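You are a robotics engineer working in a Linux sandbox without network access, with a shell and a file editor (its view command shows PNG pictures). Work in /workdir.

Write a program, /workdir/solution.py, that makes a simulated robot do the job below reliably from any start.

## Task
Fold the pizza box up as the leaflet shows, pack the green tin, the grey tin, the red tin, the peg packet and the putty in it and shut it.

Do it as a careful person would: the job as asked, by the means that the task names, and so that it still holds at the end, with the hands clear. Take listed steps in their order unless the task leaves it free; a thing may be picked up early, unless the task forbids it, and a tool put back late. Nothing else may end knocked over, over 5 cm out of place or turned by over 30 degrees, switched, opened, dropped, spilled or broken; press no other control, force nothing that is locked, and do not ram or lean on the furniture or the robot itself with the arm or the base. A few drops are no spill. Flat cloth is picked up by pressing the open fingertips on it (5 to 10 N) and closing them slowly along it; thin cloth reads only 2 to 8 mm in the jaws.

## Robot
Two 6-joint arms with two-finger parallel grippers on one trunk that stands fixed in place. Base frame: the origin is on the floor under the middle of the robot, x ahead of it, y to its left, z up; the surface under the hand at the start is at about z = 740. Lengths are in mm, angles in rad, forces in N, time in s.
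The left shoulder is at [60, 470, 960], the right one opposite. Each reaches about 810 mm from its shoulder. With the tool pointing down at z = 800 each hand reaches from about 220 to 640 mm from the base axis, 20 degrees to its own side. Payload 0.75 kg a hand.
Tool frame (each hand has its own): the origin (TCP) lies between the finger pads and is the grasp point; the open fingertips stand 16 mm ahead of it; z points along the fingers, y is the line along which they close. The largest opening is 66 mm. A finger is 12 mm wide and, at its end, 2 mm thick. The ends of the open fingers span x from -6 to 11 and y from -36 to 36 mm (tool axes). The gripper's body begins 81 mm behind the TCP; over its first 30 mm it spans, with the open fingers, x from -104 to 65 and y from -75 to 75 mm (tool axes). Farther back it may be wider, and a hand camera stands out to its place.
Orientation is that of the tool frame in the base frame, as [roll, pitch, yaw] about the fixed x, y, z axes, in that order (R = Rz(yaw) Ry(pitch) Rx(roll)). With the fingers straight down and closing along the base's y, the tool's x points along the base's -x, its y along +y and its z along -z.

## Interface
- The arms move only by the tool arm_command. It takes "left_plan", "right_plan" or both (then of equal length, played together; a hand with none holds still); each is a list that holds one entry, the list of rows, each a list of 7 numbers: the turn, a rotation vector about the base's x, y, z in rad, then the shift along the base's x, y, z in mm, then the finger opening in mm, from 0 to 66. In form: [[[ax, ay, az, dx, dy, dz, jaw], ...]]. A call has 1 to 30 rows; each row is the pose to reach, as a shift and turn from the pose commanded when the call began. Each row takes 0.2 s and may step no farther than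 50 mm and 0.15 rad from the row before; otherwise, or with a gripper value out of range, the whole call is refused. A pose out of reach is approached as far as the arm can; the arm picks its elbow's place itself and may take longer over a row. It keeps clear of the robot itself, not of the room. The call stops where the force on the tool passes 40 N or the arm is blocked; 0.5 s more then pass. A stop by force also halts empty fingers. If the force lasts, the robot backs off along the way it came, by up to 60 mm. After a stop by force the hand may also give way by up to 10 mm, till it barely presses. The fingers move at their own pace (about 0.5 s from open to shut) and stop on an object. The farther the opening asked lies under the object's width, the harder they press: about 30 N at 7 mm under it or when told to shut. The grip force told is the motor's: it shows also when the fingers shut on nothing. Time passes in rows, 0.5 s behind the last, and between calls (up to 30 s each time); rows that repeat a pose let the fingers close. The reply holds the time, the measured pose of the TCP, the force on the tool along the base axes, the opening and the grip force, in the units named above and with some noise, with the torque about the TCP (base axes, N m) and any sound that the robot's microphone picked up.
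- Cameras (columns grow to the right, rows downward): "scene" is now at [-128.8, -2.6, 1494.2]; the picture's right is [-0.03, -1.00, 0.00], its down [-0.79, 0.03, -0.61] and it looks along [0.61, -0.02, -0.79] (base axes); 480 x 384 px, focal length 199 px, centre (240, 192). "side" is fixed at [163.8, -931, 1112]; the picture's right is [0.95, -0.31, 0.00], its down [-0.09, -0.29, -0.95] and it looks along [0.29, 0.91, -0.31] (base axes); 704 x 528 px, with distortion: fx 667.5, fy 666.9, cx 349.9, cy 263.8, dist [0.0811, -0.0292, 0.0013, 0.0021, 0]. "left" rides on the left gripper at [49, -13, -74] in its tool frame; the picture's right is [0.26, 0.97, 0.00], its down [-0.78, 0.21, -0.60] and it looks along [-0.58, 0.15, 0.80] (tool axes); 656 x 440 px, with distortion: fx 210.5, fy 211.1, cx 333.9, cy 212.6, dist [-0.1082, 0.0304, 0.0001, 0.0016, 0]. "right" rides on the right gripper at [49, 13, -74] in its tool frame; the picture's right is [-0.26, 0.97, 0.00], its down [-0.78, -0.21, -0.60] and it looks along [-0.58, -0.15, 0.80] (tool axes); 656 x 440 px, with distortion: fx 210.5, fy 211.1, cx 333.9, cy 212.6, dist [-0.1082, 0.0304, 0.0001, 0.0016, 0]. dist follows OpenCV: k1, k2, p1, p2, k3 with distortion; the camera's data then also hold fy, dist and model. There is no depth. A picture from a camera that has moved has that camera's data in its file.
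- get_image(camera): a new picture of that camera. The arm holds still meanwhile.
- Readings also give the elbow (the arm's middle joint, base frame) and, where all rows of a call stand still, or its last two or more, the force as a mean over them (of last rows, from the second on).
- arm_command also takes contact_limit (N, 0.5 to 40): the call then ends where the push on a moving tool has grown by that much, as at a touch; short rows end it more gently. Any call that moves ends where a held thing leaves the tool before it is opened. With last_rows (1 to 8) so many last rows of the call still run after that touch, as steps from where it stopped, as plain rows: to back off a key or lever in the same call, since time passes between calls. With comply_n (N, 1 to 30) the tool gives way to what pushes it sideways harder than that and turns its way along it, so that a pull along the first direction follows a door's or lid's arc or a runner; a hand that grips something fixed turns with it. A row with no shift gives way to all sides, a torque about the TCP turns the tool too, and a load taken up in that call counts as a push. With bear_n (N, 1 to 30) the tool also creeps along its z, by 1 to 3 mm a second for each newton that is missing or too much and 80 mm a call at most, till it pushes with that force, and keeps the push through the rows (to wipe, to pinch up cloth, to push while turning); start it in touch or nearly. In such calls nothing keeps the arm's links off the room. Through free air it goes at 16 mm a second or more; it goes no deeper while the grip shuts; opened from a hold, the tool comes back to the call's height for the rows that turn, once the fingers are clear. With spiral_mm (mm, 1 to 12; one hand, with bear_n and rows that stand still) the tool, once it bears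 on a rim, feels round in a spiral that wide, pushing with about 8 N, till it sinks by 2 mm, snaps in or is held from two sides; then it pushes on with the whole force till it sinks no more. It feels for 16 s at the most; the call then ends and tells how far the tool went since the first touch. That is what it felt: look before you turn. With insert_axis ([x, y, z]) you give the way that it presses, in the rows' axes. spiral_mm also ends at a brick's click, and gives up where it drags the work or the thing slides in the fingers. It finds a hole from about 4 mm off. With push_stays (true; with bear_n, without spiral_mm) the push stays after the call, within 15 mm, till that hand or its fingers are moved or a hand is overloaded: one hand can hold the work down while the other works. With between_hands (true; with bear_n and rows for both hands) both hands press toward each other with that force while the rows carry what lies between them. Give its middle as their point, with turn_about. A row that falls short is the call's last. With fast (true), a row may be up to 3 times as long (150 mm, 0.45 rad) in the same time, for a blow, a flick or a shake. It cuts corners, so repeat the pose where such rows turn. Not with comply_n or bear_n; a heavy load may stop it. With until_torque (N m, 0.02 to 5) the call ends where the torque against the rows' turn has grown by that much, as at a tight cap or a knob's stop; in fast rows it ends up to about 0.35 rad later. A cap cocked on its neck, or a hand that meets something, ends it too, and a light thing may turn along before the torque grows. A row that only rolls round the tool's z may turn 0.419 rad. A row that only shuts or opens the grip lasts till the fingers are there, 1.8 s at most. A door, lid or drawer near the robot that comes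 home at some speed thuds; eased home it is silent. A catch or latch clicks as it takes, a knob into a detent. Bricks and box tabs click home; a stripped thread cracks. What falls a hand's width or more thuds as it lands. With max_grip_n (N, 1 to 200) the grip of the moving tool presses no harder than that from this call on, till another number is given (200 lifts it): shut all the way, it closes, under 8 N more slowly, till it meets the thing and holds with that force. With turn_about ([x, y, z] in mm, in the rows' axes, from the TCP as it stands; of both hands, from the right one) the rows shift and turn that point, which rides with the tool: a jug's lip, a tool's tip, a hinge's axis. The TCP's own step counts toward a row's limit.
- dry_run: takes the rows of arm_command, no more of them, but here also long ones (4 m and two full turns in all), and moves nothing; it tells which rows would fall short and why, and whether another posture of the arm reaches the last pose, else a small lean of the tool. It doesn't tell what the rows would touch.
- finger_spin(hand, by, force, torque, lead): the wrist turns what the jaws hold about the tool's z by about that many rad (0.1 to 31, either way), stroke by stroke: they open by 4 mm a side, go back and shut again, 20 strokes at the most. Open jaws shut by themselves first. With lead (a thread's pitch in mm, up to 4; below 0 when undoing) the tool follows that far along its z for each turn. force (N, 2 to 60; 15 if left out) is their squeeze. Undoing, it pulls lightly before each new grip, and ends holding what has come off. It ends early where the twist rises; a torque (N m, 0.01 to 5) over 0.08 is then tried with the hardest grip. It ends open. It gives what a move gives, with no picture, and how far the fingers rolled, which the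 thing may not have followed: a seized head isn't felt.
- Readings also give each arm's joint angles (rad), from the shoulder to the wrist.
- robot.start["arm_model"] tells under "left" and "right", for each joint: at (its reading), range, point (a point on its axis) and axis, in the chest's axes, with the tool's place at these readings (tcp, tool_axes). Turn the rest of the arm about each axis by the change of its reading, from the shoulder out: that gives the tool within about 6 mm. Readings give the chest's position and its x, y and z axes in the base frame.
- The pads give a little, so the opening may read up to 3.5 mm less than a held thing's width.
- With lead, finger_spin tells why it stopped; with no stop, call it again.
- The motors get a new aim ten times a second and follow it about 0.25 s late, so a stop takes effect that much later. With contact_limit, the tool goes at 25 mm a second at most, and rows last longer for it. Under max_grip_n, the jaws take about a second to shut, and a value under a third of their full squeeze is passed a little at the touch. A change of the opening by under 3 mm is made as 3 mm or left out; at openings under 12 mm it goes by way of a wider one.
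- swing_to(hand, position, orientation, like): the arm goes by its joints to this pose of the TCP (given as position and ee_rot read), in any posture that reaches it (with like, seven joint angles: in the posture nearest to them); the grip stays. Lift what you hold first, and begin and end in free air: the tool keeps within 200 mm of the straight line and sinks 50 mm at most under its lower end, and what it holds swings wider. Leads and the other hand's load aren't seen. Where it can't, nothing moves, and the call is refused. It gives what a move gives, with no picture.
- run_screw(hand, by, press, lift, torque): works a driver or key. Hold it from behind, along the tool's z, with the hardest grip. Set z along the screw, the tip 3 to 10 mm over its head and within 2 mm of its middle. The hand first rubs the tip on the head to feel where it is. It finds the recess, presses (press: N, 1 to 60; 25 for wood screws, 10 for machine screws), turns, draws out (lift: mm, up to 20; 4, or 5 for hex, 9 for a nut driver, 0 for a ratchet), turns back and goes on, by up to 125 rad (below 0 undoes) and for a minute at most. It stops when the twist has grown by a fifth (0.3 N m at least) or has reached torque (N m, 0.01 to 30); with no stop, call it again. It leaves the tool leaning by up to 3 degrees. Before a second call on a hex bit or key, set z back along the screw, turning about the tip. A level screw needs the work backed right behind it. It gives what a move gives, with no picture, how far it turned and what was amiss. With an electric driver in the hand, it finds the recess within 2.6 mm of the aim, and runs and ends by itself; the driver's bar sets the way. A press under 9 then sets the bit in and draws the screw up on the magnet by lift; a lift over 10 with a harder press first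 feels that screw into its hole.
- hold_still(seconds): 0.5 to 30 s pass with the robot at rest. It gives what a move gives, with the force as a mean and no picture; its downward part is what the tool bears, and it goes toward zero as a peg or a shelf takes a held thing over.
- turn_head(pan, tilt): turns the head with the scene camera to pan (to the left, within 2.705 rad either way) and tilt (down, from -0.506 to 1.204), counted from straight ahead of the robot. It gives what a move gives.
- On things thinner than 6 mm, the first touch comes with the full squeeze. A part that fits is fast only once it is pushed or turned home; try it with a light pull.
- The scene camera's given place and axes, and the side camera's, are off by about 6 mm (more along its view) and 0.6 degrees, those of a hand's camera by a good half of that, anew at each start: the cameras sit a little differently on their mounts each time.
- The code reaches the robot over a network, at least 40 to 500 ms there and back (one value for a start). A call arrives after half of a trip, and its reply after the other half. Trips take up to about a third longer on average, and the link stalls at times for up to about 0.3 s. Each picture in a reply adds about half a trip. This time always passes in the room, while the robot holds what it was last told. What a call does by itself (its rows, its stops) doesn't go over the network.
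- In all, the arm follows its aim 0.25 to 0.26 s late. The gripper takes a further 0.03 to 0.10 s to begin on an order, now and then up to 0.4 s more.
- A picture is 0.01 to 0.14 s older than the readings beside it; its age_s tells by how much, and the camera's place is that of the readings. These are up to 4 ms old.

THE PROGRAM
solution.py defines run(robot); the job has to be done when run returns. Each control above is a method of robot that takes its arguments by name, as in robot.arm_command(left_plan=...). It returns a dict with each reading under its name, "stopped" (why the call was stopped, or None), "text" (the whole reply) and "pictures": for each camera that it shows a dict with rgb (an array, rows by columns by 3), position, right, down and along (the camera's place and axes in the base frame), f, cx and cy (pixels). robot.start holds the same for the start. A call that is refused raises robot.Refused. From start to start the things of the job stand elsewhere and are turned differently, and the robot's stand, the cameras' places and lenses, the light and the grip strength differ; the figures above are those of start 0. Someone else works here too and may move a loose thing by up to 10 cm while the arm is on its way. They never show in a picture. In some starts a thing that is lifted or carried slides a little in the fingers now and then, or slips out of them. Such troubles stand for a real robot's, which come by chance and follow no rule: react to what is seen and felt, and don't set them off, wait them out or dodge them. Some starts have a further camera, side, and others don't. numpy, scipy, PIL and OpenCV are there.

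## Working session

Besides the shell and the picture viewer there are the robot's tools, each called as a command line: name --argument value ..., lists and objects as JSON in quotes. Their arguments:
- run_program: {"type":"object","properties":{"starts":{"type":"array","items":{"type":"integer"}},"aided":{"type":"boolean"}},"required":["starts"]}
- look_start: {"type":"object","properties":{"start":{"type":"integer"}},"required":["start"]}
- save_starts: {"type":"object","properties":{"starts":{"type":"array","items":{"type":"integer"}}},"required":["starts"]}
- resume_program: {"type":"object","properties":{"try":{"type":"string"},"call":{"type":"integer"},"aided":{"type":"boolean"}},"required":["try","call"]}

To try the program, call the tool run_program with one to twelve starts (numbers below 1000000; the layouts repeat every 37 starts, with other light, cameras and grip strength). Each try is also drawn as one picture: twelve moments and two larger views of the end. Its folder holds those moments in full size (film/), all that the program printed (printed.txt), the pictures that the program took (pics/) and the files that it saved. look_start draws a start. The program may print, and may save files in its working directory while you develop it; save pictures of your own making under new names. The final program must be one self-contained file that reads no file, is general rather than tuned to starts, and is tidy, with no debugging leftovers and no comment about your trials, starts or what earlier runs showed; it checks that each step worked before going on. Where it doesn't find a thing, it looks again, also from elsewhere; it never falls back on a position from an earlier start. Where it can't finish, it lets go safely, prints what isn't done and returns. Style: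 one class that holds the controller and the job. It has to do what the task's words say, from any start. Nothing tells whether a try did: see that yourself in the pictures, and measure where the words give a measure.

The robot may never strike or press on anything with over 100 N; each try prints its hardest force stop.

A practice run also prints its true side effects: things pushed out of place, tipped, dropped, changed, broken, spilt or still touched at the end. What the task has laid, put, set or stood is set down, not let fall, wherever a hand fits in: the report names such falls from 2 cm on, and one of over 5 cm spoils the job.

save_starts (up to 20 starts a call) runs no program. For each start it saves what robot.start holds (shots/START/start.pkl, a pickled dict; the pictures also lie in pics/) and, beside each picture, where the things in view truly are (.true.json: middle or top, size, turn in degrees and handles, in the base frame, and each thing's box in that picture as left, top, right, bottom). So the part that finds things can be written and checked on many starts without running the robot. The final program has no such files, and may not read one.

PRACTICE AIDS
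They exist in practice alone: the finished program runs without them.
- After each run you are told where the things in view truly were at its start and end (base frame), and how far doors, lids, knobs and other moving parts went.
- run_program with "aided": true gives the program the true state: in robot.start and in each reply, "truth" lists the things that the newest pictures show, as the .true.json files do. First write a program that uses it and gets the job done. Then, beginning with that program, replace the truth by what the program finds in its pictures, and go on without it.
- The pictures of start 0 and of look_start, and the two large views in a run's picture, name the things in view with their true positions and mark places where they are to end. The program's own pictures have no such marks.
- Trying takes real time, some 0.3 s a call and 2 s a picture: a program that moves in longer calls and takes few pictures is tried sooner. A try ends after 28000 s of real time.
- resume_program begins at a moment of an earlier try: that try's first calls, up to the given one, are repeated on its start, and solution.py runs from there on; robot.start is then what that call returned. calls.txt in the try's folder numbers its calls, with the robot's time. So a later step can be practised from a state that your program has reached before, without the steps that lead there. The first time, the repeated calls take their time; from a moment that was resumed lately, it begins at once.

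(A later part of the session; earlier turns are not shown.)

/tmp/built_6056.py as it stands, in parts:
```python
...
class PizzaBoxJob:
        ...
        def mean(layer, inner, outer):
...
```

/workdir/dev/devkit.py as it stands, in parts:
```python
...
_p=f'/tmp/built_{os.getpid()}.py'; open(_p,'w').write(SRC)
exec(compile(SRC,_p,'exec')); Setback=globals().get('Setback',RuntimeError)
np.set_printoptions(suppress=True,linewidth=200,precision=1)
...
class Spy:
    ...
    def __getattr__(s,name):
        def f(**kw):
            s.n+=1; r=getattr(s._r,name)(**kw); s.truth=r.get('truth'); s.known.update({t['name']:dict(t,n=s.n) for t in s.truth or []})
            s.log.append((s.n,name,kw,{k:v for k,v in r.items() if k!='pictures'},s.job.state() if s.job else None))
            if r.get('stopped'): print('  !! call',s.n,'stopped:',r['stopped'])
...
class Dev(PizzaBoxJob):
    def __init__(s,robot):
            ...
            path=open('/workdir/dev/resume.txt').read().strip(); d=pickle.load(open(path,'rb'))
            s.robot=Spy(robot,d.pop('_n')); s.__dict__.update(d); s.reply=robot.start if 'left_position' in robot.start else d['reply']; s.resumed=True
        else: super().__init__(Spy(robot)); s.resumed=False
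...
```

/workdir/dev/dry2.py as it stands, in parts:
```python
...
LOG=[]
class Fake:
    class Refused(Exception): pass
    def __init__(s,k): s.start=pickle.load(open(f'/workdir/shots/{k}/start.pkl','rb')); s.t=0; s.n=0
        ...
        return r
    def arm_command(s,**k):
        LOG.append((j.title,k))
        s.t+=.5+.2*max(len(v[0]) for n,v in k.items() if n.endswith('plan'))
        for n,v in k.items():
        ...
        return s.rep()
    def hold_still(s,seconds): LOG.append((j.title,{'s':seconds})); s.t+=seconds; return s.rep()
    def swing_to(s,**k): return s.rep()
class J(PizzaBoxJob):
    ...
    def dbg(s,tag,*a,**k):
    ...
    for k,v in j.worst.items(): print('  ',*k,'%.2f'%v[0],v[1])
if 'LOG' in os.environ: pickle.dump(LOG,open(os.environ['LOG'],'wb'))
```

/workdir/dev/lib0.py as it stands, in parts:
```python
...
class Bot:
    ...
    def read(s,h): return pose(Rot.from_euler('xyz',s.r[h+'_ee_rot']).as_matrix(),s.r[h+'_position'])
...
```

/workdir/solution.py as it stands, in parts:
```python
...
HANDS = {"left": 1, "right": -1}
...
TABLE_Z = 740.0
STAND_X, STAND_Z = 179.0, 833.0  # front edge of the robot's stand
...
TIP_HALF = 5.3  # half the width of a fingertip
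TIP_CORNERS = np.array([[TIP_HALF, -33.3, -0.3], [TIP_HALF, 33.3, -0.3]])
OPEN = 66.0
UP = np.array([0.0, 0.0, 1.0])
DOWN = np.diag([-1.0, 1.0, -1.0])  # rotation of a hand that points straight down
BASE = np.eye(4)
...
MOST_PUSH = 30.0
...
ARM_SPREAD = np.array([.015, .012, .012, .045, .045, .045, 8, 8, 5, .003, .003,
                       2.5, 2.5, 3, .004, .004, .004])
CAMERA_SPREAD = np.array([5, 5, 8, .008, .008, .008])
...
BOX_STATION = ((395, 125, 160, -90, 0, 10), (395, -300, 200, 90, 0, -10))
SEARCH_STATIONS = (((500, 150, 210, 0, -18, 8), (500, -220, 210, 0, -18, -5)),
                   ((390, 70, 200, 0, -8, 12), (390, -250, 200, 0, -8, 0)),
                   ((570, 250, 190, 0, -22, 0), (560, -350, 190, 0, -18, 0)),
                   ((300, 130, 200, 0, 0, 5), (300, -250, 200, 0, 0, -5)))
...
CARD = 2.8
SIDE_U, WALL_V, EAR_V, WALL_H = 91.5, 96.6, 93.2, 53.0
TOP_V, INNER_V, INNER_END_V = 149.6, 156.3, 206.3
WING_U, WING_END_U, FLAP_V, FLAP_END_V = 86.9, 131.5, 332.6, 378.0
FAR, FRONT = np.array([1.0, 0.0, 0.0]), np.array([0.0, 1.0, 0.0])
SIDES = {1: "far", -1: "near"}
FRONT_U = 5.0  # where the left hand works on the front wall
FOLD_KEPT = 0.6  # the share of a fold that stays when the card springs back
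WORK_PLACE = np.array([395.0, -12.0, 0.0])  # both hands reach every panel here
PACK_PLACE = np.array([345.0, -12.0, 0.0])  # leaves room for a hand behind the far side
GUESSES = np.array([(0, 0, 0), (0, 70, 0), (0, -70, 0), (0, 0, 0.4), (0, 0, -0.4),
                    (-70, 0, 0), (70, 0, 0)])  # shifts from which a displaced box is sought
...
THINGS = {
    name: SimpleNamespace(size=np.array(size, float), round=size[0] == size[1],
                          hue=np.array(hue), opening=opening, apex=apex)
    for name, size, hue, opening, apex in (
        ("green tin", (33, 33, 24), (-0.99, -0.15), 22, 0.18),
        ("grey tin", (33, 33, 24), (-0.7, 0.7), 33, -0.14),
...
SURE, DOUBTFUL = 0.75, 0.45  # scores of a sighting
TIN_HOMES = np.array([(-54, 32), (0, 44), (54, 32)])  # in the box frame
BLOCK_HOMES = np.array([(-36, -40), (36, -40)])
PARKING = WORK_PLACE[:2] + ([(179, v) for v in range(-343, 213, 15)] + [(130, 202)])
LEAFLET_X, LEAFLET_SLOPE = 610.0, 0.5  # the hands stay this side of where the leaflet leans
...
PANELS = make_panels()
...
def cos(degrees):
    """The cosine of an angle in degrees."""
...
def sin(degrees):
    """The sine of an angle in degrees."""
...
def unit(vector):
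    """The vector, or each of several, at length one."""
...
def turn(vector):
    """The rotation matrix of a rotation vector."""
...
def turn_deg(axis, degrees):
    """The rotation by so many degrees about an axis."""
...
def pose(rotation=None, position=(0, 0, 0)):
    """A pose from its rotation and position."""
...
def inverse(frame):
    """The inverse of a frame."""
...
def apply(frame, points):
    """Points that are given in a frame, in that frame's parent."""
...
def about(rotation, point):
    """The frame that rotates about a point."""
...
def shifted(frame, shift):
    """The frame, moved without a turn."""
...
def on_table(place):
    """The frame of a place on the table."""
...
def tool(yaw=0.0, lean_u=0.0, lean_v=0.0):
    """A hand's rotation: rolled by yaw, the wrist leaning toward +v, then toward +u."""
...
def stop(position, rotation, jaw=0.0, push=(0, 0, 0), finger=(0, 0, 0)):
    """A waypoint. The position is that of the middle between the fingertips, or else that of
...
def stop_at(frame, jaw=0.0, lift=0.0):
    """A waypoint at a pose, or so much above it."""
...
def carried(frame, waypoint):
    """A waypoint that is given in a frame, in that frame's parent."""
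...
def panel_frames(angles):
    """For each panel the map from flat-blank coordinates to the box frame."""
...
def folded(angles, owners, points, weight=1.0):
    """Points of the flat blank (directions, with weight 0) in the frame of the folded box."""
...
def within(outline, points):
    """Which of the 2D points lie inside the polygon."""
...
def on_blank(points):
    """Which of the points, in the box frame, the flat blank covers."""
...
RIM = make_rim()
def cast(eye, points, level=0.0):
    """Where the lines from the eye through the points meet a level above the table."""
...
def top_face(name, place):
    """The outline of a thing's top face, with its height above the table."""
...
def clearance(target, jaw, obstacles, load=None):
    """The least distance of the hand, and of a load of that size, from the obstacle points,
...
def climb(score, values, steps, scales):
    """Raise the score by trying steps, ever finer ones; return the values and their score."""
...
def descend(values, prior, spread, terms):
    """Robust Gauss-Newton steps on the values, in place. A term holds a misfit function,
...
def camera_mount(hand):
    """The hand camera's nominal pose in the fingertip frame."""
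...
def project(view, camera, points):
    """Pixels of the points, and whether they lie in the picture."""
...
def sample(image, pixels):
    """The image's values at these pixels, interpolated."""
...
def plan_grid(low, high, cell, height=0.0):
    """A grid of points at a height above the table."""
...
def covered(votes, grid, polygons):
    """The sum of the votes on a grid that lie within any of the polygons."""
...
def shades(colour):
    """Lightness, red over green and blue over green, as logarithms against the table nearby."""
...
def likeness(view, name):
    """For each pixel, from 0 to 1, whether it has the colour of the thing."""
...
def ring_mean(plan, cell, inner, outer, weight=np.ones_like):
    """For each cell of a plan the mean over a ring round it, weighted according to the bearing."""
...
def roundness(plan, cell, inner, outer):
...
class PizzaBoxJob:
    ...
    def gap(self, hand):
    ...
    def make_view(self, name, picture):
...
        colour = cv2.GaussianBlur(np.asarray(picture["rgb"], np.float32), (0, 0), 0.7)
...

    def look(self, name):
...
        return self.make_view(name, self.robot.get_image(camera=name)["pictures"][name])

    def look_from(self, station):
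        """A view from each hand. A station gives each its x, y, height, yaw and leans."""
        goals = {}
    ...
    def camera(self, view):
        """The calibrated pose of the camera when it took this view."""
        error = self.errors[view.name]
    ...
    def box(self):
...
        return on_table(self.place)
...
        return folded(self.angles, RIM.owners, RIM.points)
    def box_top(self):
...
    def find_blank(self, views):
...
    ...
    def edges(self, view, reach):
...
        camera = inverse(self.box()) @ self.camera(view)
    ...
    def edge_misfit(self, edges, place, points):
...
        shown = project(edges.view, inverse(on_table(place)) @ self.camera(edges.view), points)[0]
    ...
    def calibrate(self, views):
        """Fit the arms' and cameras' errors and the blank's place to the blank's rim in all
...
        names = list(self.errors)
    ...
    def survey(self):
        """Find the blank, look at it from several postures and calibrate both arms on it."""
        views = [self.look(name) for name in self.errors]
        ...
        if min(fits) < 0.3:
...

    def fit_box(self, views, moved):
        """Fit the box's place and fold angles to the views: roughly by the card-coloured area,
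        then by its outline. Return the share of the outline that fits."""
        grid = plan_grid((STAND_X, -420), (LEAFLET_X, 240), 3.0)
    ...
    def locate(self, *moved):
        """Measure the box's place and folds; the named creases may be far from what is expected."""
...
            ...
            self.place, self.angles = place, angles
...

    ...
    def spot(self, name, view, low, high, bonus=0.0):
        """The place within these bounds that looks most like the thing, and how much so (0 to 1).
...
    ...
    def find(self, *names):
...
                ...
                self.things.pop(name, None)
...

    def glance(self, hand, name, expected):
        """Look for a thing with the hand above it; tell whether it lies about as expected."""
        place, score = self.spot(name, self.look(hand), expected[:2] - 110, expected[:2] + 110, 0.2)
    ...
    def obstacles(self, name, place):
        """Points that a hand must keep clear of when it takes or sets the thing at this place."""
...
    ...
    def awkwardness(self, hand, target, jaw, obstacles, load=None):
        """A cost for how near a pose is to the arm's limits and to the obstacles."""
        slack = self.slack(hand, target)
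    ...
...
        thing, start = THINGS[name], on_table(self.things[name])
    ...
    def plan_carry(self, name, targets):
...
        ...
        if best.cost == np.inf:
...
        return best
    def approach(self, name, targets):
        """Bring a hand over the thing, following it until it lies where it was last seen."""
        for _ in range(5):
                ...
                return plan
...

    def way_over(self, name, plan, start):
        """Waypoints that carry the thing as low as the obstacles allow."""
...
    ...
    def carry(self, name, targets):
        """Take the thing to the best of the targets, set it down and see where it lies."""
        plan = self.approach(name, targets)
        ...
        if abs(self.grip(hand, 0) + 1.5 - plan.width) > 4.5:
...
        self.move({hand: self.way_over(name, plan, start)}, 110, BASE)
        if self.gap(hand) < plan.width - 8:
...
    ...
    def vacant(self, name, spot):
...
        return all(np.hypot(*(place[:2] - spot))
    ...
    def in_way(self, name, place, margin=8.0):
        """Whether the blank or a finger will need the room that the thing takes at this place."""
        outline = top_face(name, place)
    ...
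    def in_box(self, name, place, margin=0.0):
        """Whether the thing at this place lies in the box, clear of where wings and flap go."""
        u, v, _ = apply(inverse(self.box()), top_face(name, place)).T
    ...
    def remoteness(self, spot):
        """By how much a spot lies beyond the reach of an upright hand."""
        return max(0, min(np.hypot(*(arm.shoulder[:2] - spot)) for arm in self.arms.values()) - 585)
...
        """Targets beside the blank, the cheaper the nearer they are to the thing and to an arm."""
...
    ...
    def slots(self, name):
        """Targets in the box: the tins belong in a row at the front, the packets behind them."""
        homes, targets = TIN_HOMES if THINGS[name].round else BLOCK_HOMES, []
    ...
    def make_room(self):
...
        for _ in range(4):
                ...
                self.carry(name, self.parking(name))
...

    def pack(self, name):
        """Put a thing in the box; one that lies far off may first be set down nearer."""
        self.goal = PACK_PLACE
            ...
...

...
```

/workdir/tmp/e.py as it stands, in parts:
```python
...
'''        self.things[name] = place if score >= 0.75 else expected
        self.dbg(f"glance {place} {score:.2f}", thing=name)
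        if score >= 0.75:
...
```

```bash
cd /workdir && cat > src/30_vision.py <<'E'
    # ------------------------------------------------------------ looking
    def make_view(self, name, picture):
        """A picture with its lens, the camera's told pose and the maps that the fits work on."""
        colour = cv2.GaussianBlur(np.asarray(picture["rgb"], np.float32), (0, 0), 0.7)
        total = colour.sum(2)
        tan = (colour[..., 0] - colour[..., 2]) / (total + 20)
        limit = np.where(np.abs(tan) < 0.1, 0.4, 0.12) * np.percentile(total, 90)
        dark = (total < limit).astype(np.uint8)
        dark = cv2.dilate(cv2.morphologyEx(dark, cv2.MORPH_OPEN, np.ones((7, 7))), np.ones((7, 7)))
        left, _, right = np.linalg.svd(np.c_[picture["right"], picture["down"], picture["along"]])
        told = pose(left @ right, picture["position"])
        joints = None
        if name in HANDS:
            joints = self.nominal_joints(name, told @ inverse(camera_mount(name)))
        return SimpleNamespace(
            name=name, colour=colour, shade=shades(colour), tan=tan, dark=dark.astype(np.float32),
            told=told, joints=joints, dist=np.array(picture.get("dist", np.zeros(5)), float),
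            lens=np.array([[picture["f"], 0, picture["cx"]],
                           [0, picture.get("fy", picture["f"]), picture["cy"]]], float))

    def look(self, name):
        """A new view from this camera."""
        return self.make_view(name, self.robot.get_image(camera=name)["pictures"][name])

    def look_from(self, station):
        """A view from each hand. A station gives each its x, y, height, yaw and leans."""
        goals = {}
        for hand, (x, y, height, *angles) in zip(HANDS, station):
            goal = pose(tool(*angles), (x, y, TABLE_Z + max(height, self.box_top() + 40)))
            goals[hand] = stop_at(self.reachable(hand, goal), OPEN)
        self.travel(goals, BASE, linger=True)
        for hand in HANDS:
            if np.linalg.norm(self.lag(hand)) > 4:
                self.swing(hand, self.aim(hand))
        return [self.look(hand) for hand in HANDS]

    def camera(self, view):
        """The calibrated pose of the camera when it took this view."""
        error = self.errors[view.name]
        mount = pose(turn(error[-3:]), error[-6:-3])
        if view.name in HANDS:
            return self.tip_at(view.name, view.joints) @ camera_mount(view.name) @ mount
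        return view.told @ mount

    # ------------------------------------------------------------ seeing the box
    def box(self):
        """The box frame."""
        return on_table(self.place)

    def rim(self):
        """Points round all panels as they are folded now, in the box frame."""
        return folded(self.angles, RIM.owners, RIM.points)

    def box_top(self):
        """The height of the box's highest edge."""
        return self.rim()[:, 2].max()

    def find_blank(self, views):
        """Place the flat blank roughly, by matching its shape to a plan view of card colour."""
        cell, half = 5.0, 84
        grid = plan_grid((-150, -750), (900, 750), cell, CARD)
        x, y = grid[..., 0], grid[..., 1]
        votes, weights = np.zeros_like(x), np.zeros_like(x)
        for view in views:
            pixels, seen = project(view, self.camera(view), grid)
            seen &= (sample(view.dark, pixels) < 0.5) & (x > STAND_X - 40)
            tan = sample(view.tan, pixels)
            table = seen & (x < 620) & (np.abs(y + 100) < 300)
            if table.sum() > 500:
                white, card = np.percentile(tan[table], [15, 85])
                weight = seen * (0.3 if view.name in HANDS else 1.0)
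                votes += weight * np.clip((tan - white) / max(card - white, 0.08) * 4 - 2.6, -1, 1)
                weights += weight
        plan = (votes / np.maximum(weights, 0.5)).astype(np.float32)
        span = np.arange(-half, half + 1) * cell
        local = np.stack(np.meshgrid(span, span, indexing="ij"), axis=-1)
        inside = on_blank(local).astype(np.float32)
        shape = 2.5 * inside - 1.5 * cv2.dilate(inside, np.ones((13, 13)))
        best = -np.inf
        for degrees in range(-60, 61, 2):
            spin = cv2.getRotationMatrix2D((half, half), degrees, 1)
            score = cv2.matchTemplate(plan, cv2.warpAffine(shape, spin, shape.shape), cv2.TM_CCORR)
            if score.max() > best:
                best = score.max()
                i, j = np.unravel_index(score.argmax(), score.shape)
                self.place = np.array([x[i + half, 0], y[0, j + half], np.radians(degrees)])

    def edges(self, view, reach):
        """Points of the box's outline against the table, and where the view shows them,
        within so many pixels of where they are expected."""
        camera = inverse(self.box()) @ self.camera(view)
        eye, fold = camera[:3, 3], partial(folded, self.angles, RIM.owners)
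        points, normals = fold(RIM.points), fold(RIM.normals, 0)
        tangents = fold(np.cross(UP, RIM.normals), 0)
        out = unit(np.cross(tangents, points - eye))
        out *= np.sign((out * normals).sum(1, keepdims=True))
        probes = cast(eye, points + out * np.reshape((-3, 0.5, 5), (3, 1, 1)))
        hidden = np.any([within(cast(eye, apply(frame, PANELS[name].outline)), probes)
                         for name, frame in panel_frames(self.angles).items()], axis=0)
        face = np.sign((out * np.cross(normals, tangents)).sum(1, keepdims=True))
        flat = RIM.points + CARD / 2 * UP * face
        pixels, across, seen = image_normals(view, camera, fold(flat), out, tangents)
        seen &= hidden[0] & ~hidden[1] & ~hidden[2] & (sample(view.dark, pixels) < 0.5)
        pixels, across = pixels[seen], across[seen]
        offsets = np.arange(-reach - 3, reach + 3.01, 0.5)
        line = pixels[:, None] + across[:, None] * offsets[:, None]
        tan = sample(view.tan, line)
        white = np.abs(sample(view.shade[..., 2], line + 3 * across[:, None])) < 0.16
        strength = (tan[:, :-4] - tan[:, 4:]) * (white & (sample(view.dark, line) < 0.5))[:, 2:-2]
        offset, peak = strongest_step(strength, offsets[2:-2], reach)
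        good = peak > 0.03
        return SimpleNamespace(
            view=view, sought=seen.sum(), owners=RIM.owners[seen][good], flat=flat[seen][good],
            pixels=(pixels + across * offset[:, None])[good], across=across[good])

    def edge_misfit(self, edges, place, points):
        """How many pixels the points of a box at this place lie from the edges seen."""
        shown = project(edges.view, inverse(on_table(place)) @ self.camera(edges.view), points)[0]
        return ((shown - edges.pixels) * edges.across).sum(1)

    def calibrate(self, views):
        """Fit the arms' and cameras' errors and the blank's place to the blank's rim in all
        views; return for each view from a hand the share of the rim that fits."""
        names = list(self.errors)
        spread = np.concatenate([ARM_SPREAD if name in HANDS else CAMERA_SPREAD for name in names]
                                + [[200, 200, 1]])
        values = np.concatenate([self.errors[name] for name in names] + [self.place])
        ends = np.cumsum([len(self.errors[name]) for name in names])
        *parts, self.place = np.split(values, ends)  # these follow the values as they are fitted
        self.errors = dict(zip(names, parts))
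        *slots, place_slots = np.split(np.arange(len(values)), ends)
        slots = dict(zip(names, slots))
        prior = np.r_[np.zeros(ends[-1]), self.place]
        own = {hand: [view for view in views if view.name == hand] for hand in HANDS}
        corners = {hand: fingertip_pixels(own[hand]) for hand in HANDS}

        def tip_misfit(view):
            mount = inverse(self.tip_at(view.name, view.joints)) @ self.camera(view)
            return (project(view, mount, TIP_CORNERS)[0] - corners[view.name]).ravel()

        for reach in (30, 20, 12, 7, 4, 3, 3):
            found = [self.edges(view, max(3, reach / 4) if view.name == "scene" else reach)
                     for view in views]
            terms = [(partial(self.edge_misfit, edges, self.place, edges.flat),
                      np.r_[slots[edges.view.name], place_slots], 1.0, reach / 4)
                     for edges in found]
            terms += [(partial(tip_misfit, own[hand][0]), slots[hand], 8.0, reach)
                      for hand in HANDS]
            descend(values, prior, spread * np.sqrt(3 / reach), terms)
        return [((np.abs(term[0]()) < 1.5).sum() + 20) / (edges.sought + 20)
                for edges, term in zip(found, terms) if edges.view.name in HANDS]

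    def survey(self):
        """Find the blank, look at it from several postures and calibrate both arms on it."""
        views = [self.look(name) for name in self.errors]
        self.find_blank(views)
        for hand in HANDS:
            self.swing(hand, shifted(self.tip(hand), (0, 0, -30)))
        stations = (  # v of each hand, then u, height, yaw and leans, mirrored for the right hand
            (110, -230, -10, 190, 0, -12, 10), (190, -120, 40, 130, -80, 0, 25),
            (50, -290, 70, 140, -150, 12, 30), (150, -200, 90, 90, -60, -12, 35),
            (30, -300, 20, 100, 40, -18, 8), (180, -130, -20, 120, -30, 18, 15))
        for v_left, v_right, u, height, yaw, lean_u, lean_v in stations:
            goals = {}
            for (hand, s), v in zip(HANDS.items(), (v_left, v_right)):
                position = apply(self.box(), (u, v, height))
                position[0] = max(position[0], STAND_X + 100)
                goal = self.reachable(hand, pose(tool(s * yaw, lean_u, s * lean_v), position))
                goals[hand] = [stop_at(goal, OPEN)] * 2
            self.move(goals, frame=BASE)
            views += [self.look(hand) for hand in HANDS]
        views += self.look_from(BOX_STATION) + self.look_from(SEARCH_STATIONS[0])
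        self.find_blank(views)
        fits = self.calibrate(views)
        self.dbg(f"calibrated {np.round(np.array(fits) * 100).astype(int)}")
        if min(fits) < 0.3:
            raise RuntimeError("the pictures of the blank disagree")

    def fit_box(self, views, moved):
        """Fit the box's place and fold angles to the views: roughly by the card-coloured area,
        then by its outline. Return the share of the outline that fits."""
        grid = plan_grid((STAND_X, -420), (LEAFLET_X, 240), 3.0)
        plans = []
        for view in views:
            pixels, seen = project(view, self.camera(view), grid)
            warmth = sample(view.shade[..., 1] - view.shade[..., 2], pixels)
            votes = np.clip((warmth - 0.25) / 0.1, -1, 1) * seen * (sample(view.dark, pixels) < 0.5)
            plans.append((self.camera(view)[:3, 3] - TABLE_Z * UP, votes))
        prior = np.r_[self.place, list(self.angles.values())]
        spread = np.r_[30, 30, 0.15, [30 if name in moved else 3 if angle else 0.01
                                      for name, angle in self.angles.items()]]
        free = np.flatnonzero(spread > 0.01)

        def area_score(guess):
            frame = shifted(on_table(guess), -TABLE_Z * UP)
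            panels = [apply(frame @ fold, PANELS[name].outline)
                      for name, fold in panel_frames(dict(zip(PANELS, guess[3:]))).items()]
            area = sum(covered(votes, grid, [cast(eye, panel) for panel in panels])
                       for eye, votes in plans)
            return area - 4 * (((guess - prior) / spread) ** 2).sum()

        def misfit(edges):
            points = folded(dict(zip(PANELS, values[3:])), edges.owners, edges.flat)
            return self.edge_misfit(edges, values, points)

        steps = np.diag(spread)[[0, 1, 2] + [3 + list(PANELS).index(name) for name in moved]]
        values = climb(area_score, prior.copy(), steps, (0.3, 1, 0.3, 0.1, 0.1))[0]
        for reach in (12, 7, 4, 3):
            self.place, self.angles = values[:3].copy(), dict(zip(PANELS, values[3:]))
            found = [self.edges(view, reach) for view in views]
            descend(values, prior, spread / 3,
                    [(partial(misfit, edges), free, 1.0, reach / 3) for edges in found])
        self.place, self.angles = values[:3].copy(), dict(zip(PANELS, values[3:]))
        fitting = sum((np.abs(misfit(edges)) < 1.5).sum() for edges in found)
        return fitting / (sum(edges.sought for edges in found) + 10)

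    def locate(self, *moved):
        """Measure the box's place and folds; the named creases may be far from what is expected."""
        views, place, angles, fits = self.look_from(BOX_STATION), self.place, self.angles, []
        for shift, share in product(GUESSES, (1, 0.5, 0.1) if moved else (1,)):
            self.place = place + shift
            self.angles = {**angles, **{name: share * angles[name] for name in moved}}
            fit = self.fit_box(views, moved)
            if self.rim()[:, 2].min() < -20:  # no panel can lie under the table
                fit -= 0.15
            fits.append((fit, self.place, self.angles))
            if fit > 0.78:
                break
        fit, self.place, self.angles = max(fits, key=lambda entry: entry[0])
        if fit < 0.5:
            self.place, self.angles = place, angles
            raise RuntimeError("the box doesn't look as it should")

    # ------------------------------------------------------------ seeing the things
    def spot(self, name, view, low, high, bonus=0.0):
        """The place within these bounds that looks most like the thing, and how much so (0 to 1).
        Places near the middle of the bounds rank higher by the bonus."""
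        thing, cell, margin = THINGS[name], 1.25, 40
        level = thing.size[2] - 5 * (not thing.round)
        grid = plan_grid(np.subtract(low, margin * cell), np.add(high, margin * cell), cell, level)
        eye = self.camera(view)[:3, 3]
        pixels, seen = project(view, self.camera(view), grid)
        seen &= unit(eye - grid)[..., 2] > 0.55
        like = sample(likeness(view, name), pixels) * seen
        light, red, blue = (sample(view.shade[..., k], pixels) for k in range(3))
        if thing.round:
            plain = np.abs(light - cv2.GaussianBlur(light, (0, 0), 1.5)) < 0.08
            score = 1.7 * ring_mean(like * plain, cell, -1, 11) * roundness(light, cell, 12.8, 17)
        else:
            like = cv2.morphologyEx(like, cv2.MORPH_CLOSE, np.ones((9, 9)))
            score = ring_mean(like, cell, -1, 21) - 3 * ring_mean(like, cell, 42, 50)
        score -= 1.5 * ring_mean((blue - red > 0.4) & (light > -1.5) & (like < 0.5), cell, 35, 50)
        rank = score + bonus * (np.linalg.norm(grid - grid.mean((0, 1)), axis=2) < 20)
        rank = rank[margin:-margin, margin:-margin]
        best = tuple(np.add(np.unravel_index(rank.argmax(), rank.shape), margin))
        place = np.r_[grid[best][:2], 0.0]
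        if thing.round:
            return place, score[best]
        near = tuple(slice(k - margin, k + margin + 1) for k in best)
        votes = (like - 0.45 * seen * (light > -1.7))[near]

        def filled(guess):
            top = top_face(name, guess)
            corners = cast(eye - TABLE_Z * UP, np.r_[top, top * (1, 1, 0)], level)
            return covered(votes, grid[near], [cv2.convexHull(corners.astype(np.float32))[:, 0]])

        fits = [climb(filled, place + (0, 0, heading), np.diag([1, 1, 0.06]), (4, 2, 1, 0.4))
                for heading in (0, 1, 2)]
        return max(fits, key=lambda fit: fit[1])[0], score[best]

    def find(self, *names):
        """Find these things, from further stations where one isn't clearly seen."""
        scores = dict.fromkeys(names, DOUBTFUL)
        for station in SEARCH_STATIONS:
            sought = [name for name in names if scores[name] < SURE]
            if not sought:
                break
            for view, name in product(self.look_from(station), sought):
                place, score = self.spot(name, view, (STAND_X + 20, -500), (760, 360))
                if score > scores[name]:
                    self.things[name], scores[name] = place, score
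        for name in names:
            if scores[name] == DOUBTFUL:
                self.things.pop(name, None)
                raise RuntimeError(f"the {name} is nowhere to be seen")
            self.dbg(f"spot {name} {self.things[name]} {scores[name]:.2f}", thing=name)

    def glance(self, hand, name, expected):
        """Look for a thing with the hand above it; tell whether it lies about as expected."""
        place, score = self.spot(name, self.look(hand), expected[:2] - 110, expected[:2] + 110, 0.2)
        twist = (place[2] - expected[2] + np.pi / 2) % np.pi - np.pi / 2
        place[2] = expected[2] + (0 if THINGS[name].round else twist)
        self.things[name] = place if score >= SURE else expected
        self.dbg(f"glance {place} {score:.2f}", thing=name)
        if score >= SURE:
            return np.all(np.abs(place - expected) < (8, 8, 0.25))
        if score > 0.15 and np.hypot(*(place - expected)[:2]) < 18:
            return True  # it shows where it should, though glare blurs its outline
        self.find(name)
        return False

E
cat > src/35_things.py <<'E'
    # ------------------------------------------------------------ carrying things
    def obstacles(self, name, place):
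        """Points that a hand must keep clear of when it takes or sets the thing at this place."""
        rim = self.rim()[::2]
        y, height = (grid.ravel() for grid in np.mgrid[-480:420:20, 0:320:20])
        leaflet = np.c_[max(LEAFLET_X, place[0] + 35) + LEAFLET_SLOPE * height, y, TABLE_Z + height]
        stand = np.linspace((STAND_X, -300, STAND_Z), (STAND_X, 300, STAND_Z), 31)
        others = [top_face(other, self.things[other]) + TABLE_Z * UP
                  for other in self.things if other != name]
        return np.vstack([apply(self.box(), rim[rim[:, 2] > 10]), leaflet, stand, *others])

    def awkwardness(self, hand, target, jaw, obstacles, load=None):
        """A cost for how near a pose is to the arm's limits and to the obstacles."""
        slack = self.slack(hand, target)
        room = clearance(target, jaw, obstacles, load) if slack > -0.1 else 0
        return max(0, 15 - 100 * slack, 15 - 400 * slack) + 150 / room if room > 2.5 else np.inf

    def grips(self, name):
        """For each hand, width, lean and tilt the best grip on the thing: its cost, the hand's
        pose in the thing's frame, and the roll of the wrist."""
        thing, start = THINGS[name], on_table(self.things[name])
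        around, grips = self.obstacles(name, self.things[name]), {}
        yaws = range(0, 360, 15 if thing.round else 90)
        tilts = (0,) if thing.round else (-10, 0, 10)
        for hand, yaw, tilt, lean in product(HANDS, yaws, tilts, range(-50, 51, 5)):
            position = (-np.clip(50 - abs(lean), 3, 10) * sin(lean), 0,
                        4.5 + TIP_HALF * abs(sin(lean)) + 0.3 * abs(tilt))
            hold = pose(turn_deg(UP, yaw)) @ pose(turn_deg(FAR, tilt) @ tool(0, lean), position)
            width = thing.size[0 if yaw % 180 else 1]
            cost = (abs(lean) + 1.5 * abs(tilt) + 2.5 * (width - thing.size[1])
                    + self.awkwardness(hand, start @ hold, min(width + 20, OPEN), around))
            if cost < grips.get((hand, width, lean, tilt), (np.inf,))[0]:
                grips[hand, width, lean, tilt] = cost, hold, self.joints_for(hand, start @ hold)[5]
        return grips

    def plan_carry(self, name, targets):
        """The best hand, grip and end pose. A target holds x, y, heading, height and a cost."""
        grips, around = self.grips(name), self.obstacles(name, WORK_PLACE)
        best = SimpleNamespace(cost=np.inf)
        pairs = [(grips[key][0] + target[4], key, target) for key in grips for target in targets]
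        for least, key, (*place, level, _) in sorted(pairs):
            if least + 12 > best.cost:
                break
            (hand, width, *_), (_, hold, roll) = key, grips[key]
            end = shifted(on_table(place) @ hold, (level - 1) * UP)
            cost = least + self.awkwardness(hand, end, width + 14, around, THINGS[name].size)
            if cost < best.cost:
                cost += 2 * abs(self.joints_for(hand, end)[5] - roll)
            if cost < best.cost:
                best = SimpleNamespace(cost=cost, hand=hand, hold=hold, width=width, end=end,
                                       place=np.array(place))
        if best.cost == np.inf:
            raise RuntimeError(f"no hand gets at the {name}")
        self.dbg(f"plan {name} {self.things[name]} {best.hand} lean {np.degrees(np.arccos(-best.hold[2, 2])):.0f} w {best.width} to {best.place} cost {best.cost:.0f}")
        return best

    def approach(self, name, targets):
        """Bring a hand over the thing, following it until it lies where it was last seen."""
        for _ in range(5):
            plan, expected = self.plan_carry(name, targets), self.things[name]
            goals = {hand: stop((340, 330 * s - 60, TABLE_Z + 220), tool(0, 0, 10 * s), OPEN)
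                     for hand, s in HANDS.items()}
            goals[plan.hand] = stop_at(on_table(expected) @ plan.hold, OPEN, 42)
            self.travel(goals, BASE, linger=True)
            if self.glance(plan.hand, name, expected):
                return plan
        raise RuntimeError(f"the {name} isn't where it seemed to be")

    def way_over(self, name, plan, start):
        """Waypoints that carry the thing as low as the obstacles allow."""
        around, size = self.obstacles(name, start[:3, 3]), THINGS[name].size

        def least_lift(frame):
            return next((lift for lift in range(15, 160, 8)
                         if clearance(shifted(frame, lift * UP), plan.width, around, size) > 10), 160)

        poses = list(map(self.between(plan.hand, start, plan.end)[0], np.linspace(0, 1, 14)))
        lifts = list(map(least_lift, poses))
        return [stop_at(frame, 0, min(max(lifts[:k + 2]), max(lifts[max(k - 1, 0):])))
                for k, frame in enumerate(poses)]

    def carry(self, name, targets):
        """Take the thing to the best of the targets, set it down and see where it lies."""
        plan = self.approach(name, targets)
        hand, start = plan.hand, on_table(self.things.pop(name)) @ plan.hold
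        wide, ajar = min(plan.width + 20, OPEN), min(plan.width + 14, OPEN)
        self.move({hand: [stop_at(start, wide, 26), stop_at(start, wide)]}, 70, BASE)
        if abs(self.grip(hand, 0) + 1.5 - plan.width) > 4.5:
            self.dbg("missed", hand)
            raise RuntimeError(f"the fingers missed the {name}")
        self.dbg("took", hand)
        self.move({hand: self.way_over(name, plan, start)}, 110, BASE)
        if self.gap(hand) < plan.width - 8:
            raise RuntimeError(f"the {name} slipped from the fingers")
        self.move({hand: [stop_at(plan.end)]}, 50, BASE)
        self.dbg("set", hand)
        self.grip(hand, ajar)
        above = stop_at(plan.end, OPEN, 65)
        self.move({hand: [stop_at(plan.end, ajar, 35), above, above]}, 90, BASE)
        self.glance(hand, name, plan.place)

    def vacant(self, name, spot):
        """Whether the other things leave room for this one at the spot."""
        return all(np.hypot(*(place[:2] - spot))
                   > (THINGS[name].size[0] + THINGS[other].size[0]) / 2 + 12
                   for other, place in self.things.items() if other != name)

    def in_way(self, name, place, margin=8.0):
        """Whether the blank or a finger will need the room that the thing takes at this place."""
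        outline = top_face(name, place)
        points = outline + margin * unit(outline - outline.mean(0))
        local = [apply(inverse(on_table(stage)), points)
                 for stage in np.linspace(self.place, WORK_PLACE, 9)[1:]]
        u, v, _ = local[-1].T
        fingers = (np.abs(u) < 176) & (np.abs(v + 31) < 27) | (np.abs(u) < 40) & (v > 0) & (v < 330)
        return fingers.any() or on_blank(np.array(local)).any()

    def in_box(self, name, place, margin=0.0):
        """Whether the thing at this place lies in the box, clear of where wings and flap go."""
        u, v, _ = apply(inverse(self.box()), top_face(name, place)).T
        return max(np.abs(u).max(), np.abs(v + 6).max()) < 79 - margin

    def remoteness(self, spot):
        """By how much a spot lies beyond the reach of an upright hand."""
        return max(0, min(np.hypot(*(arm.shoulder[:2] - spot)) for arm in self.arms.values()) - 585)

    def parking(self, name, extra=0.0):
        """Targets beside the blank, the cheaper the nearer they are to the thing and to an arm."""
        headings = np.arange(0, 360, 30) if THINGS[name].round else np.r_[60:121:15, 240:301:15]
        targets = []
        for spot in filter(partial(self.vacant, name), PARKING):
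            way = np.hypot(*(self.things[name][:2] - spot))
            targets += [(*spot, heading, 0.0, extra + 0.4 * self.remoteness(spot) + 0.05 * way)
                        for heading in np.radians(headings)
                        if not self.in_way(name, (*spot, heading), 14)]
        return targets

    def slots(self, name):
        """Targets in the box: the tins belong in a row at the front, the packets behind them."""
        homes, targets = TIN_HOMES if THINGS[name].round else BLOCK_HOMES, []
        for u, v in product(range(-54, 55, 18), range(-64, 45, 12)):
            spot = apply(self.box(), (u, v, 0))[:2]
            cost = 1.5 * np.linalg.norm(homes - (u, v), axis=1).min()
            if self.vacant(name, spot):
                targets += [(*spot, heading, CARD, cost)
                            for heading in self.place[2] + np.radians(np.arange(0, 360, 30))
                            if self.in_box(name, (*spot, heading), 6)]
        return targets

    def make_room(self):
        """Move those of the things to pack aside that lie where the blank is to be folded."""
        for _ in range(4):
            self.find(*THINGS)
            blocking = [name for name in THINGS if self.in_way(name, self.things[name])]
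            if not blocking:
                return
            for name in sorted(blocking, key=lambda name: -abs(self.things[name][1])):
                self.carry(name, self.parking(name))
        raise RuntimeError("things still lie in the way")

    def pack(self, name):
        """Put a thing in the box; one that lies far off may first be set down nearer."""
        self.goal = PACK_PLACE
        self.straighten(25, 8)
        if name not in self.things:
            self.find(name)
        for detour in (60, 120, 300, 300):
            place = self.things[name]
            if self.in_box(name, place):
                return
            nearer = self.parking(name, detour - 0.5 * self.remoteness(place[:2]))
            self.carry(name, self.slots(name) + nearer)
        raise RuntimeError(f"the {name} isn't in the box")

E
cat > src/40_job.py <<'E'
    # ------------------------------------------------------------ placing the box
    def drag_blank(self):
        """Slide the blank under two fingertips. The wrists lean outward, so that they don't jam."""
        paths, stages = {}, np.linspace(self.place, self.goal, 6)
        for hand, spot in zip(HANDS, ((0, 70, 2), (60, -205, 2))):
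            track = [apply(on_table(stage), spot) for stage in stages]
            lean = turn_deg(np.cross(UP, track[0] - self.arms[hand].shoulder), 22) @ tool()
            drag = 3.5 * unit(track[-1] - track[0]) - 5.5 * UP
            way = [(track[0] + 8 * UP, 0 * UP), (track[0], -4 * UP), *product(track, [drag])]
            paths[hand] = [stop(point, self.reachable(hand, pose(lean, point))[:3, :3], 0, push, UP)
                           for point, push in way]
        self.travel({hand: path[0] for hand, path in paths.items()}, BASE)
        self.move(paths, 45, BASE)

    def drag_box(self):
        """Slide the box by its front wall."""
        self.travel({"left": stop((0, EAR_V, 14), tool(), 30)})
        self.pinch("left", "front wall")
        self.move({"left": [stop((0, EAR_V, 14), tool(), 0, -UP)]}, 45, on_table(self.goal))
        self.grip("left", 30)

    def straighten(self, shift=15.0, degrees=5.0):
        """Slide the box to where it should be, unless it is within these bounds of that."""
        for patience in (1, 1, 1.2, 1.4, 1.6, 2):
            error = (self.goal - self.place) / patience
            if np.hypot(*error[:2]) < shift and abs(error[2]) < np.radians(degrees):
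                return
            if self.angles["inner"] > 70:
                self.drag_box()
            else:
                self.drag_blank()
            self.place = self.place + 0.9 * (self.goal - self.place)
            self.dbg("dragged", "left", "right")
            self.move({hand: [self.raised(hand, 0), self.raised(hand, 20)] for hand in HANDS}, 50)
            self.locate()
        raise RuntimeError("the box doesn't slide into place")

    def lay_out(self):
        """Bring the blank to where it is folded, with nothing in the way."""
        self.make_room()
        self.locate()
        self.straighten(8, 2)
        self.make_room()

    # ------------------------------------------------------------ folding in general
    def begin_fold(self, *creases):
        """Make sure that the box is in place, and note which creases are about to move."""
        self.straighten()
        self.loose = creases

    def set_crease(self, seconds):
        """Hold a fold for a while, so that the card springs back less."""
        self.robot.hold_still(seconds=seconds)

    def check_fold(self, name, least):
        """Look at the box, and make sure that a crease stays folded by at least this angle."""
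        self.locate(*self.loose)
        if self.angles[name] < least:
            raise RuntimeError(f"the {name} stands at only {self.angles[name]:.0f} degrees")

    def check_pinch(self, hand, name):
        """Make sure that the shut fingers hold card."""
        self.dbg("pinch " + name, hand)
        if not 0.8 < self.gap(hand) < 12:
            raise RuntimeError(f"the {name} isn't between the fingers")

    def pinch(self, hand, name):
        """Shut the fingers on a panel."""
        self.grip(hand, 0)
        self.check_pinch(hand, name)

    def hold_floor(self, **waiting):
        """Press the floor down with the left hand, clear of the back wall and the lid."""
        self.hold_down("left", (0, -35), tool(-90, 0, 25), 27, **waiting)

    def on_panel(self, name, point, rotation, jaw=0.0, push=(0, 0, 0), **angles):
        """A waypoint given on the flat blank, carried along with a panel as it is folded."""
        frame = panel_frames({**self.angles, **angles})[name]
        return carried(frame, stop(point, rotation, jaw, push))

    @staticmethod
    def on_arc(crease, out, radius, angle, rotation, jaw, inward=0.0, onward=0.0, sink=0.0):
        """The outer fingertip on an arc about a crease, pushing toward it and along the arc."""
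        radial, along = cos(angle) * out + sin(angle) * UP, cos(angle) * UP - sin(angle) * out
        return stop(crease + radius * radial - sink * UP, rotation, jaw,
                    onward * along - inward * radial, out)

    # ------------------------------------------------------------ the sides and their ears
    def on_side(self, s, radius, angle, inward=0.0, onward=0.0, sink=1.0, jaw=OPEN):
        """The outer fingertip on an arc about the foot of the far (s = 1) or near (s = -1) side."""
        foot, rotation = (s * SIDE_U, -20, 0), turn_deg(UP, -8 * s) @ tool(90, 6 * s, -32)
        return self.on_arc(foot, s * FAR, radius, angle, rotation, jaw, inward, onward, sink)

    def pry_side(self, s):
        """Press a fingertip against the edge of a side that lies flat and lift it by friction,
        so far that it no longer springs back to the table."""
        arc = partial(self.on_side, s)
        force, brace = (25, 6) if s > 0 else (27, -10)
        self.hold_down("left", (-28, 28), tool(-90, -10 * s, 28), force, (brace, 0),
                       right=arc(62, 0, sink=-8))
        self.move({"right": [arc(62, 0, 0, -2), arc(53, 0, 2, -2.5), arc(53, 0, 7, -2.5)]}, 20)
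        self.move({"right": [arc(52, 0, 18, -1.5)]})
        self.dbg("loaded", "right", "left")
        self.move({"right": [arc(52, 10, 18, 7)]}, 6)
        self.move({"right": [arc(52, 20, 18, 9.5), arc(52, 31, 17, 9.5)]}, 20)
        self.dbg("lifted", "right", "left")
        if np.hypot(*self.lag("right")[:2]) > 9:
            raise RuntimeError(f"the fingertip slid off the {SIDES[s]} side")
        self.move({"right": [arc(52, 24, 10, 3), arc(52, 14, 2, -1), arc(60, 14), arc(64, 14),
                             arc(62, 0, sink=-4)]}, 60)
        self.let_up("left")

    def fold_side(self, s):
        """Get a fingertip under a side and bend it so far over that it springs back to upright."""
        name, arc = f"{SIDES[s]} side", partial(self.on_side, s)
        self.begin_fold(name)
        start = max(0, self.angles[name] - 18)
        if self.angles[name] < 6:
            self.pry_side(s)
        self.hold_down("left", (5 * s, 36), tool(-90 - 20 * s, -12 * s, 28), 27, (9 * s, 0),
                       right=arc(62, start, sink=-8))
        self.move({"right": [arc(62, start, 0, -2), arc(53, start, 1, -2),
                             arc(53, start, 6, -2)]}, 20)
        self.move({"right": [arc(53, max(angle, start), push, 3, sink=9)
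                             for angle, push in ((20, 7), (32, 6), (45, 5), (60, 3), (75, 1))]}, 40)
        self.dbg("75", "right")
        self.move({"right": [arc(43, angle, 0, push, jaw=36)
                             for angle, push in ((90, 3), (110, 3), (130, 3), (142, 9))]}, 40)
        self.set_crease(15)
        self.dbg("135", "left", "right")
        self.move({"right": [arc(43, angle, jaw=36) for angle in (135, 110, 85, 72)]
                   + [arc(85, 80, jaw=36)]}, 50)
        self.angles.update({name: 84, f"{SIDES[s]} front ear": -11, f"{SIDES[s]} back ear": -11})
        self.let_up("left")
        self.check_fold(name, 84 if start < 50 else 82)

    def fold_ear(self, s, end):
        """Pinch the front or back ear of a side and turn it inward; the other hand holds the box."""
        name, hand = f"{SIDES[s]} {end} ear", "left" if end == "front" else "right"
        e = HANDS[hand]

        def at(angle, jaw=0.0, height=36):
            spin = turn_deg(UP, s * e * angle)
            crease = (s * (SIDE_U + 33 * cos(self.angles[f"{SIDES[s]} side"])), e * EAR_V, height)
            return stop(crease + spin @ (0, e * 36, 0), spin @ tool(-90 * s * e), jaw)

        self.begin_fold(name)
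        if end == "front":
            self.hold_down("right", (-12 * s, -75), tool(0, 0, -27), 20, left=at(-15, 50))
        else:
            on_wall = partial(stop, (25 - 25 * s, EAR_V, 10), tool())
            self.travel({"right": at(-15, 50), "left": on_wall(36)})
            self.grip("left", 0)
            self.move({"left": [on_wall(0, -15 * UP)]})
        self.pinch(hand, name)
        self.move({hand: [at(angle) for angle in range(0, 151, 15)]}, 80)
        self.check_pinch(hand, name)
        self.set_crease(8)
        self.move({hand: [at(130), at(110), at(90), at(88, 24), at(88, 24, 80)]}, 80)
        self.angles[name] = 85
        if end == "front":
            self.let_up("right")
        else:
            self.move({"left": [self.raised("left", 0)]})
            self.grip("left", 36)
            self.let_up("left")
        self.check_fold(name, 50)

    # ------------------------------------------------------------ the front wall
    def on_front(self, radius, angle, inward=0.0, onward=0.0, sink=0.5, lean=35):
        """The outer fingertip on an arc about the foot of the front wall."""
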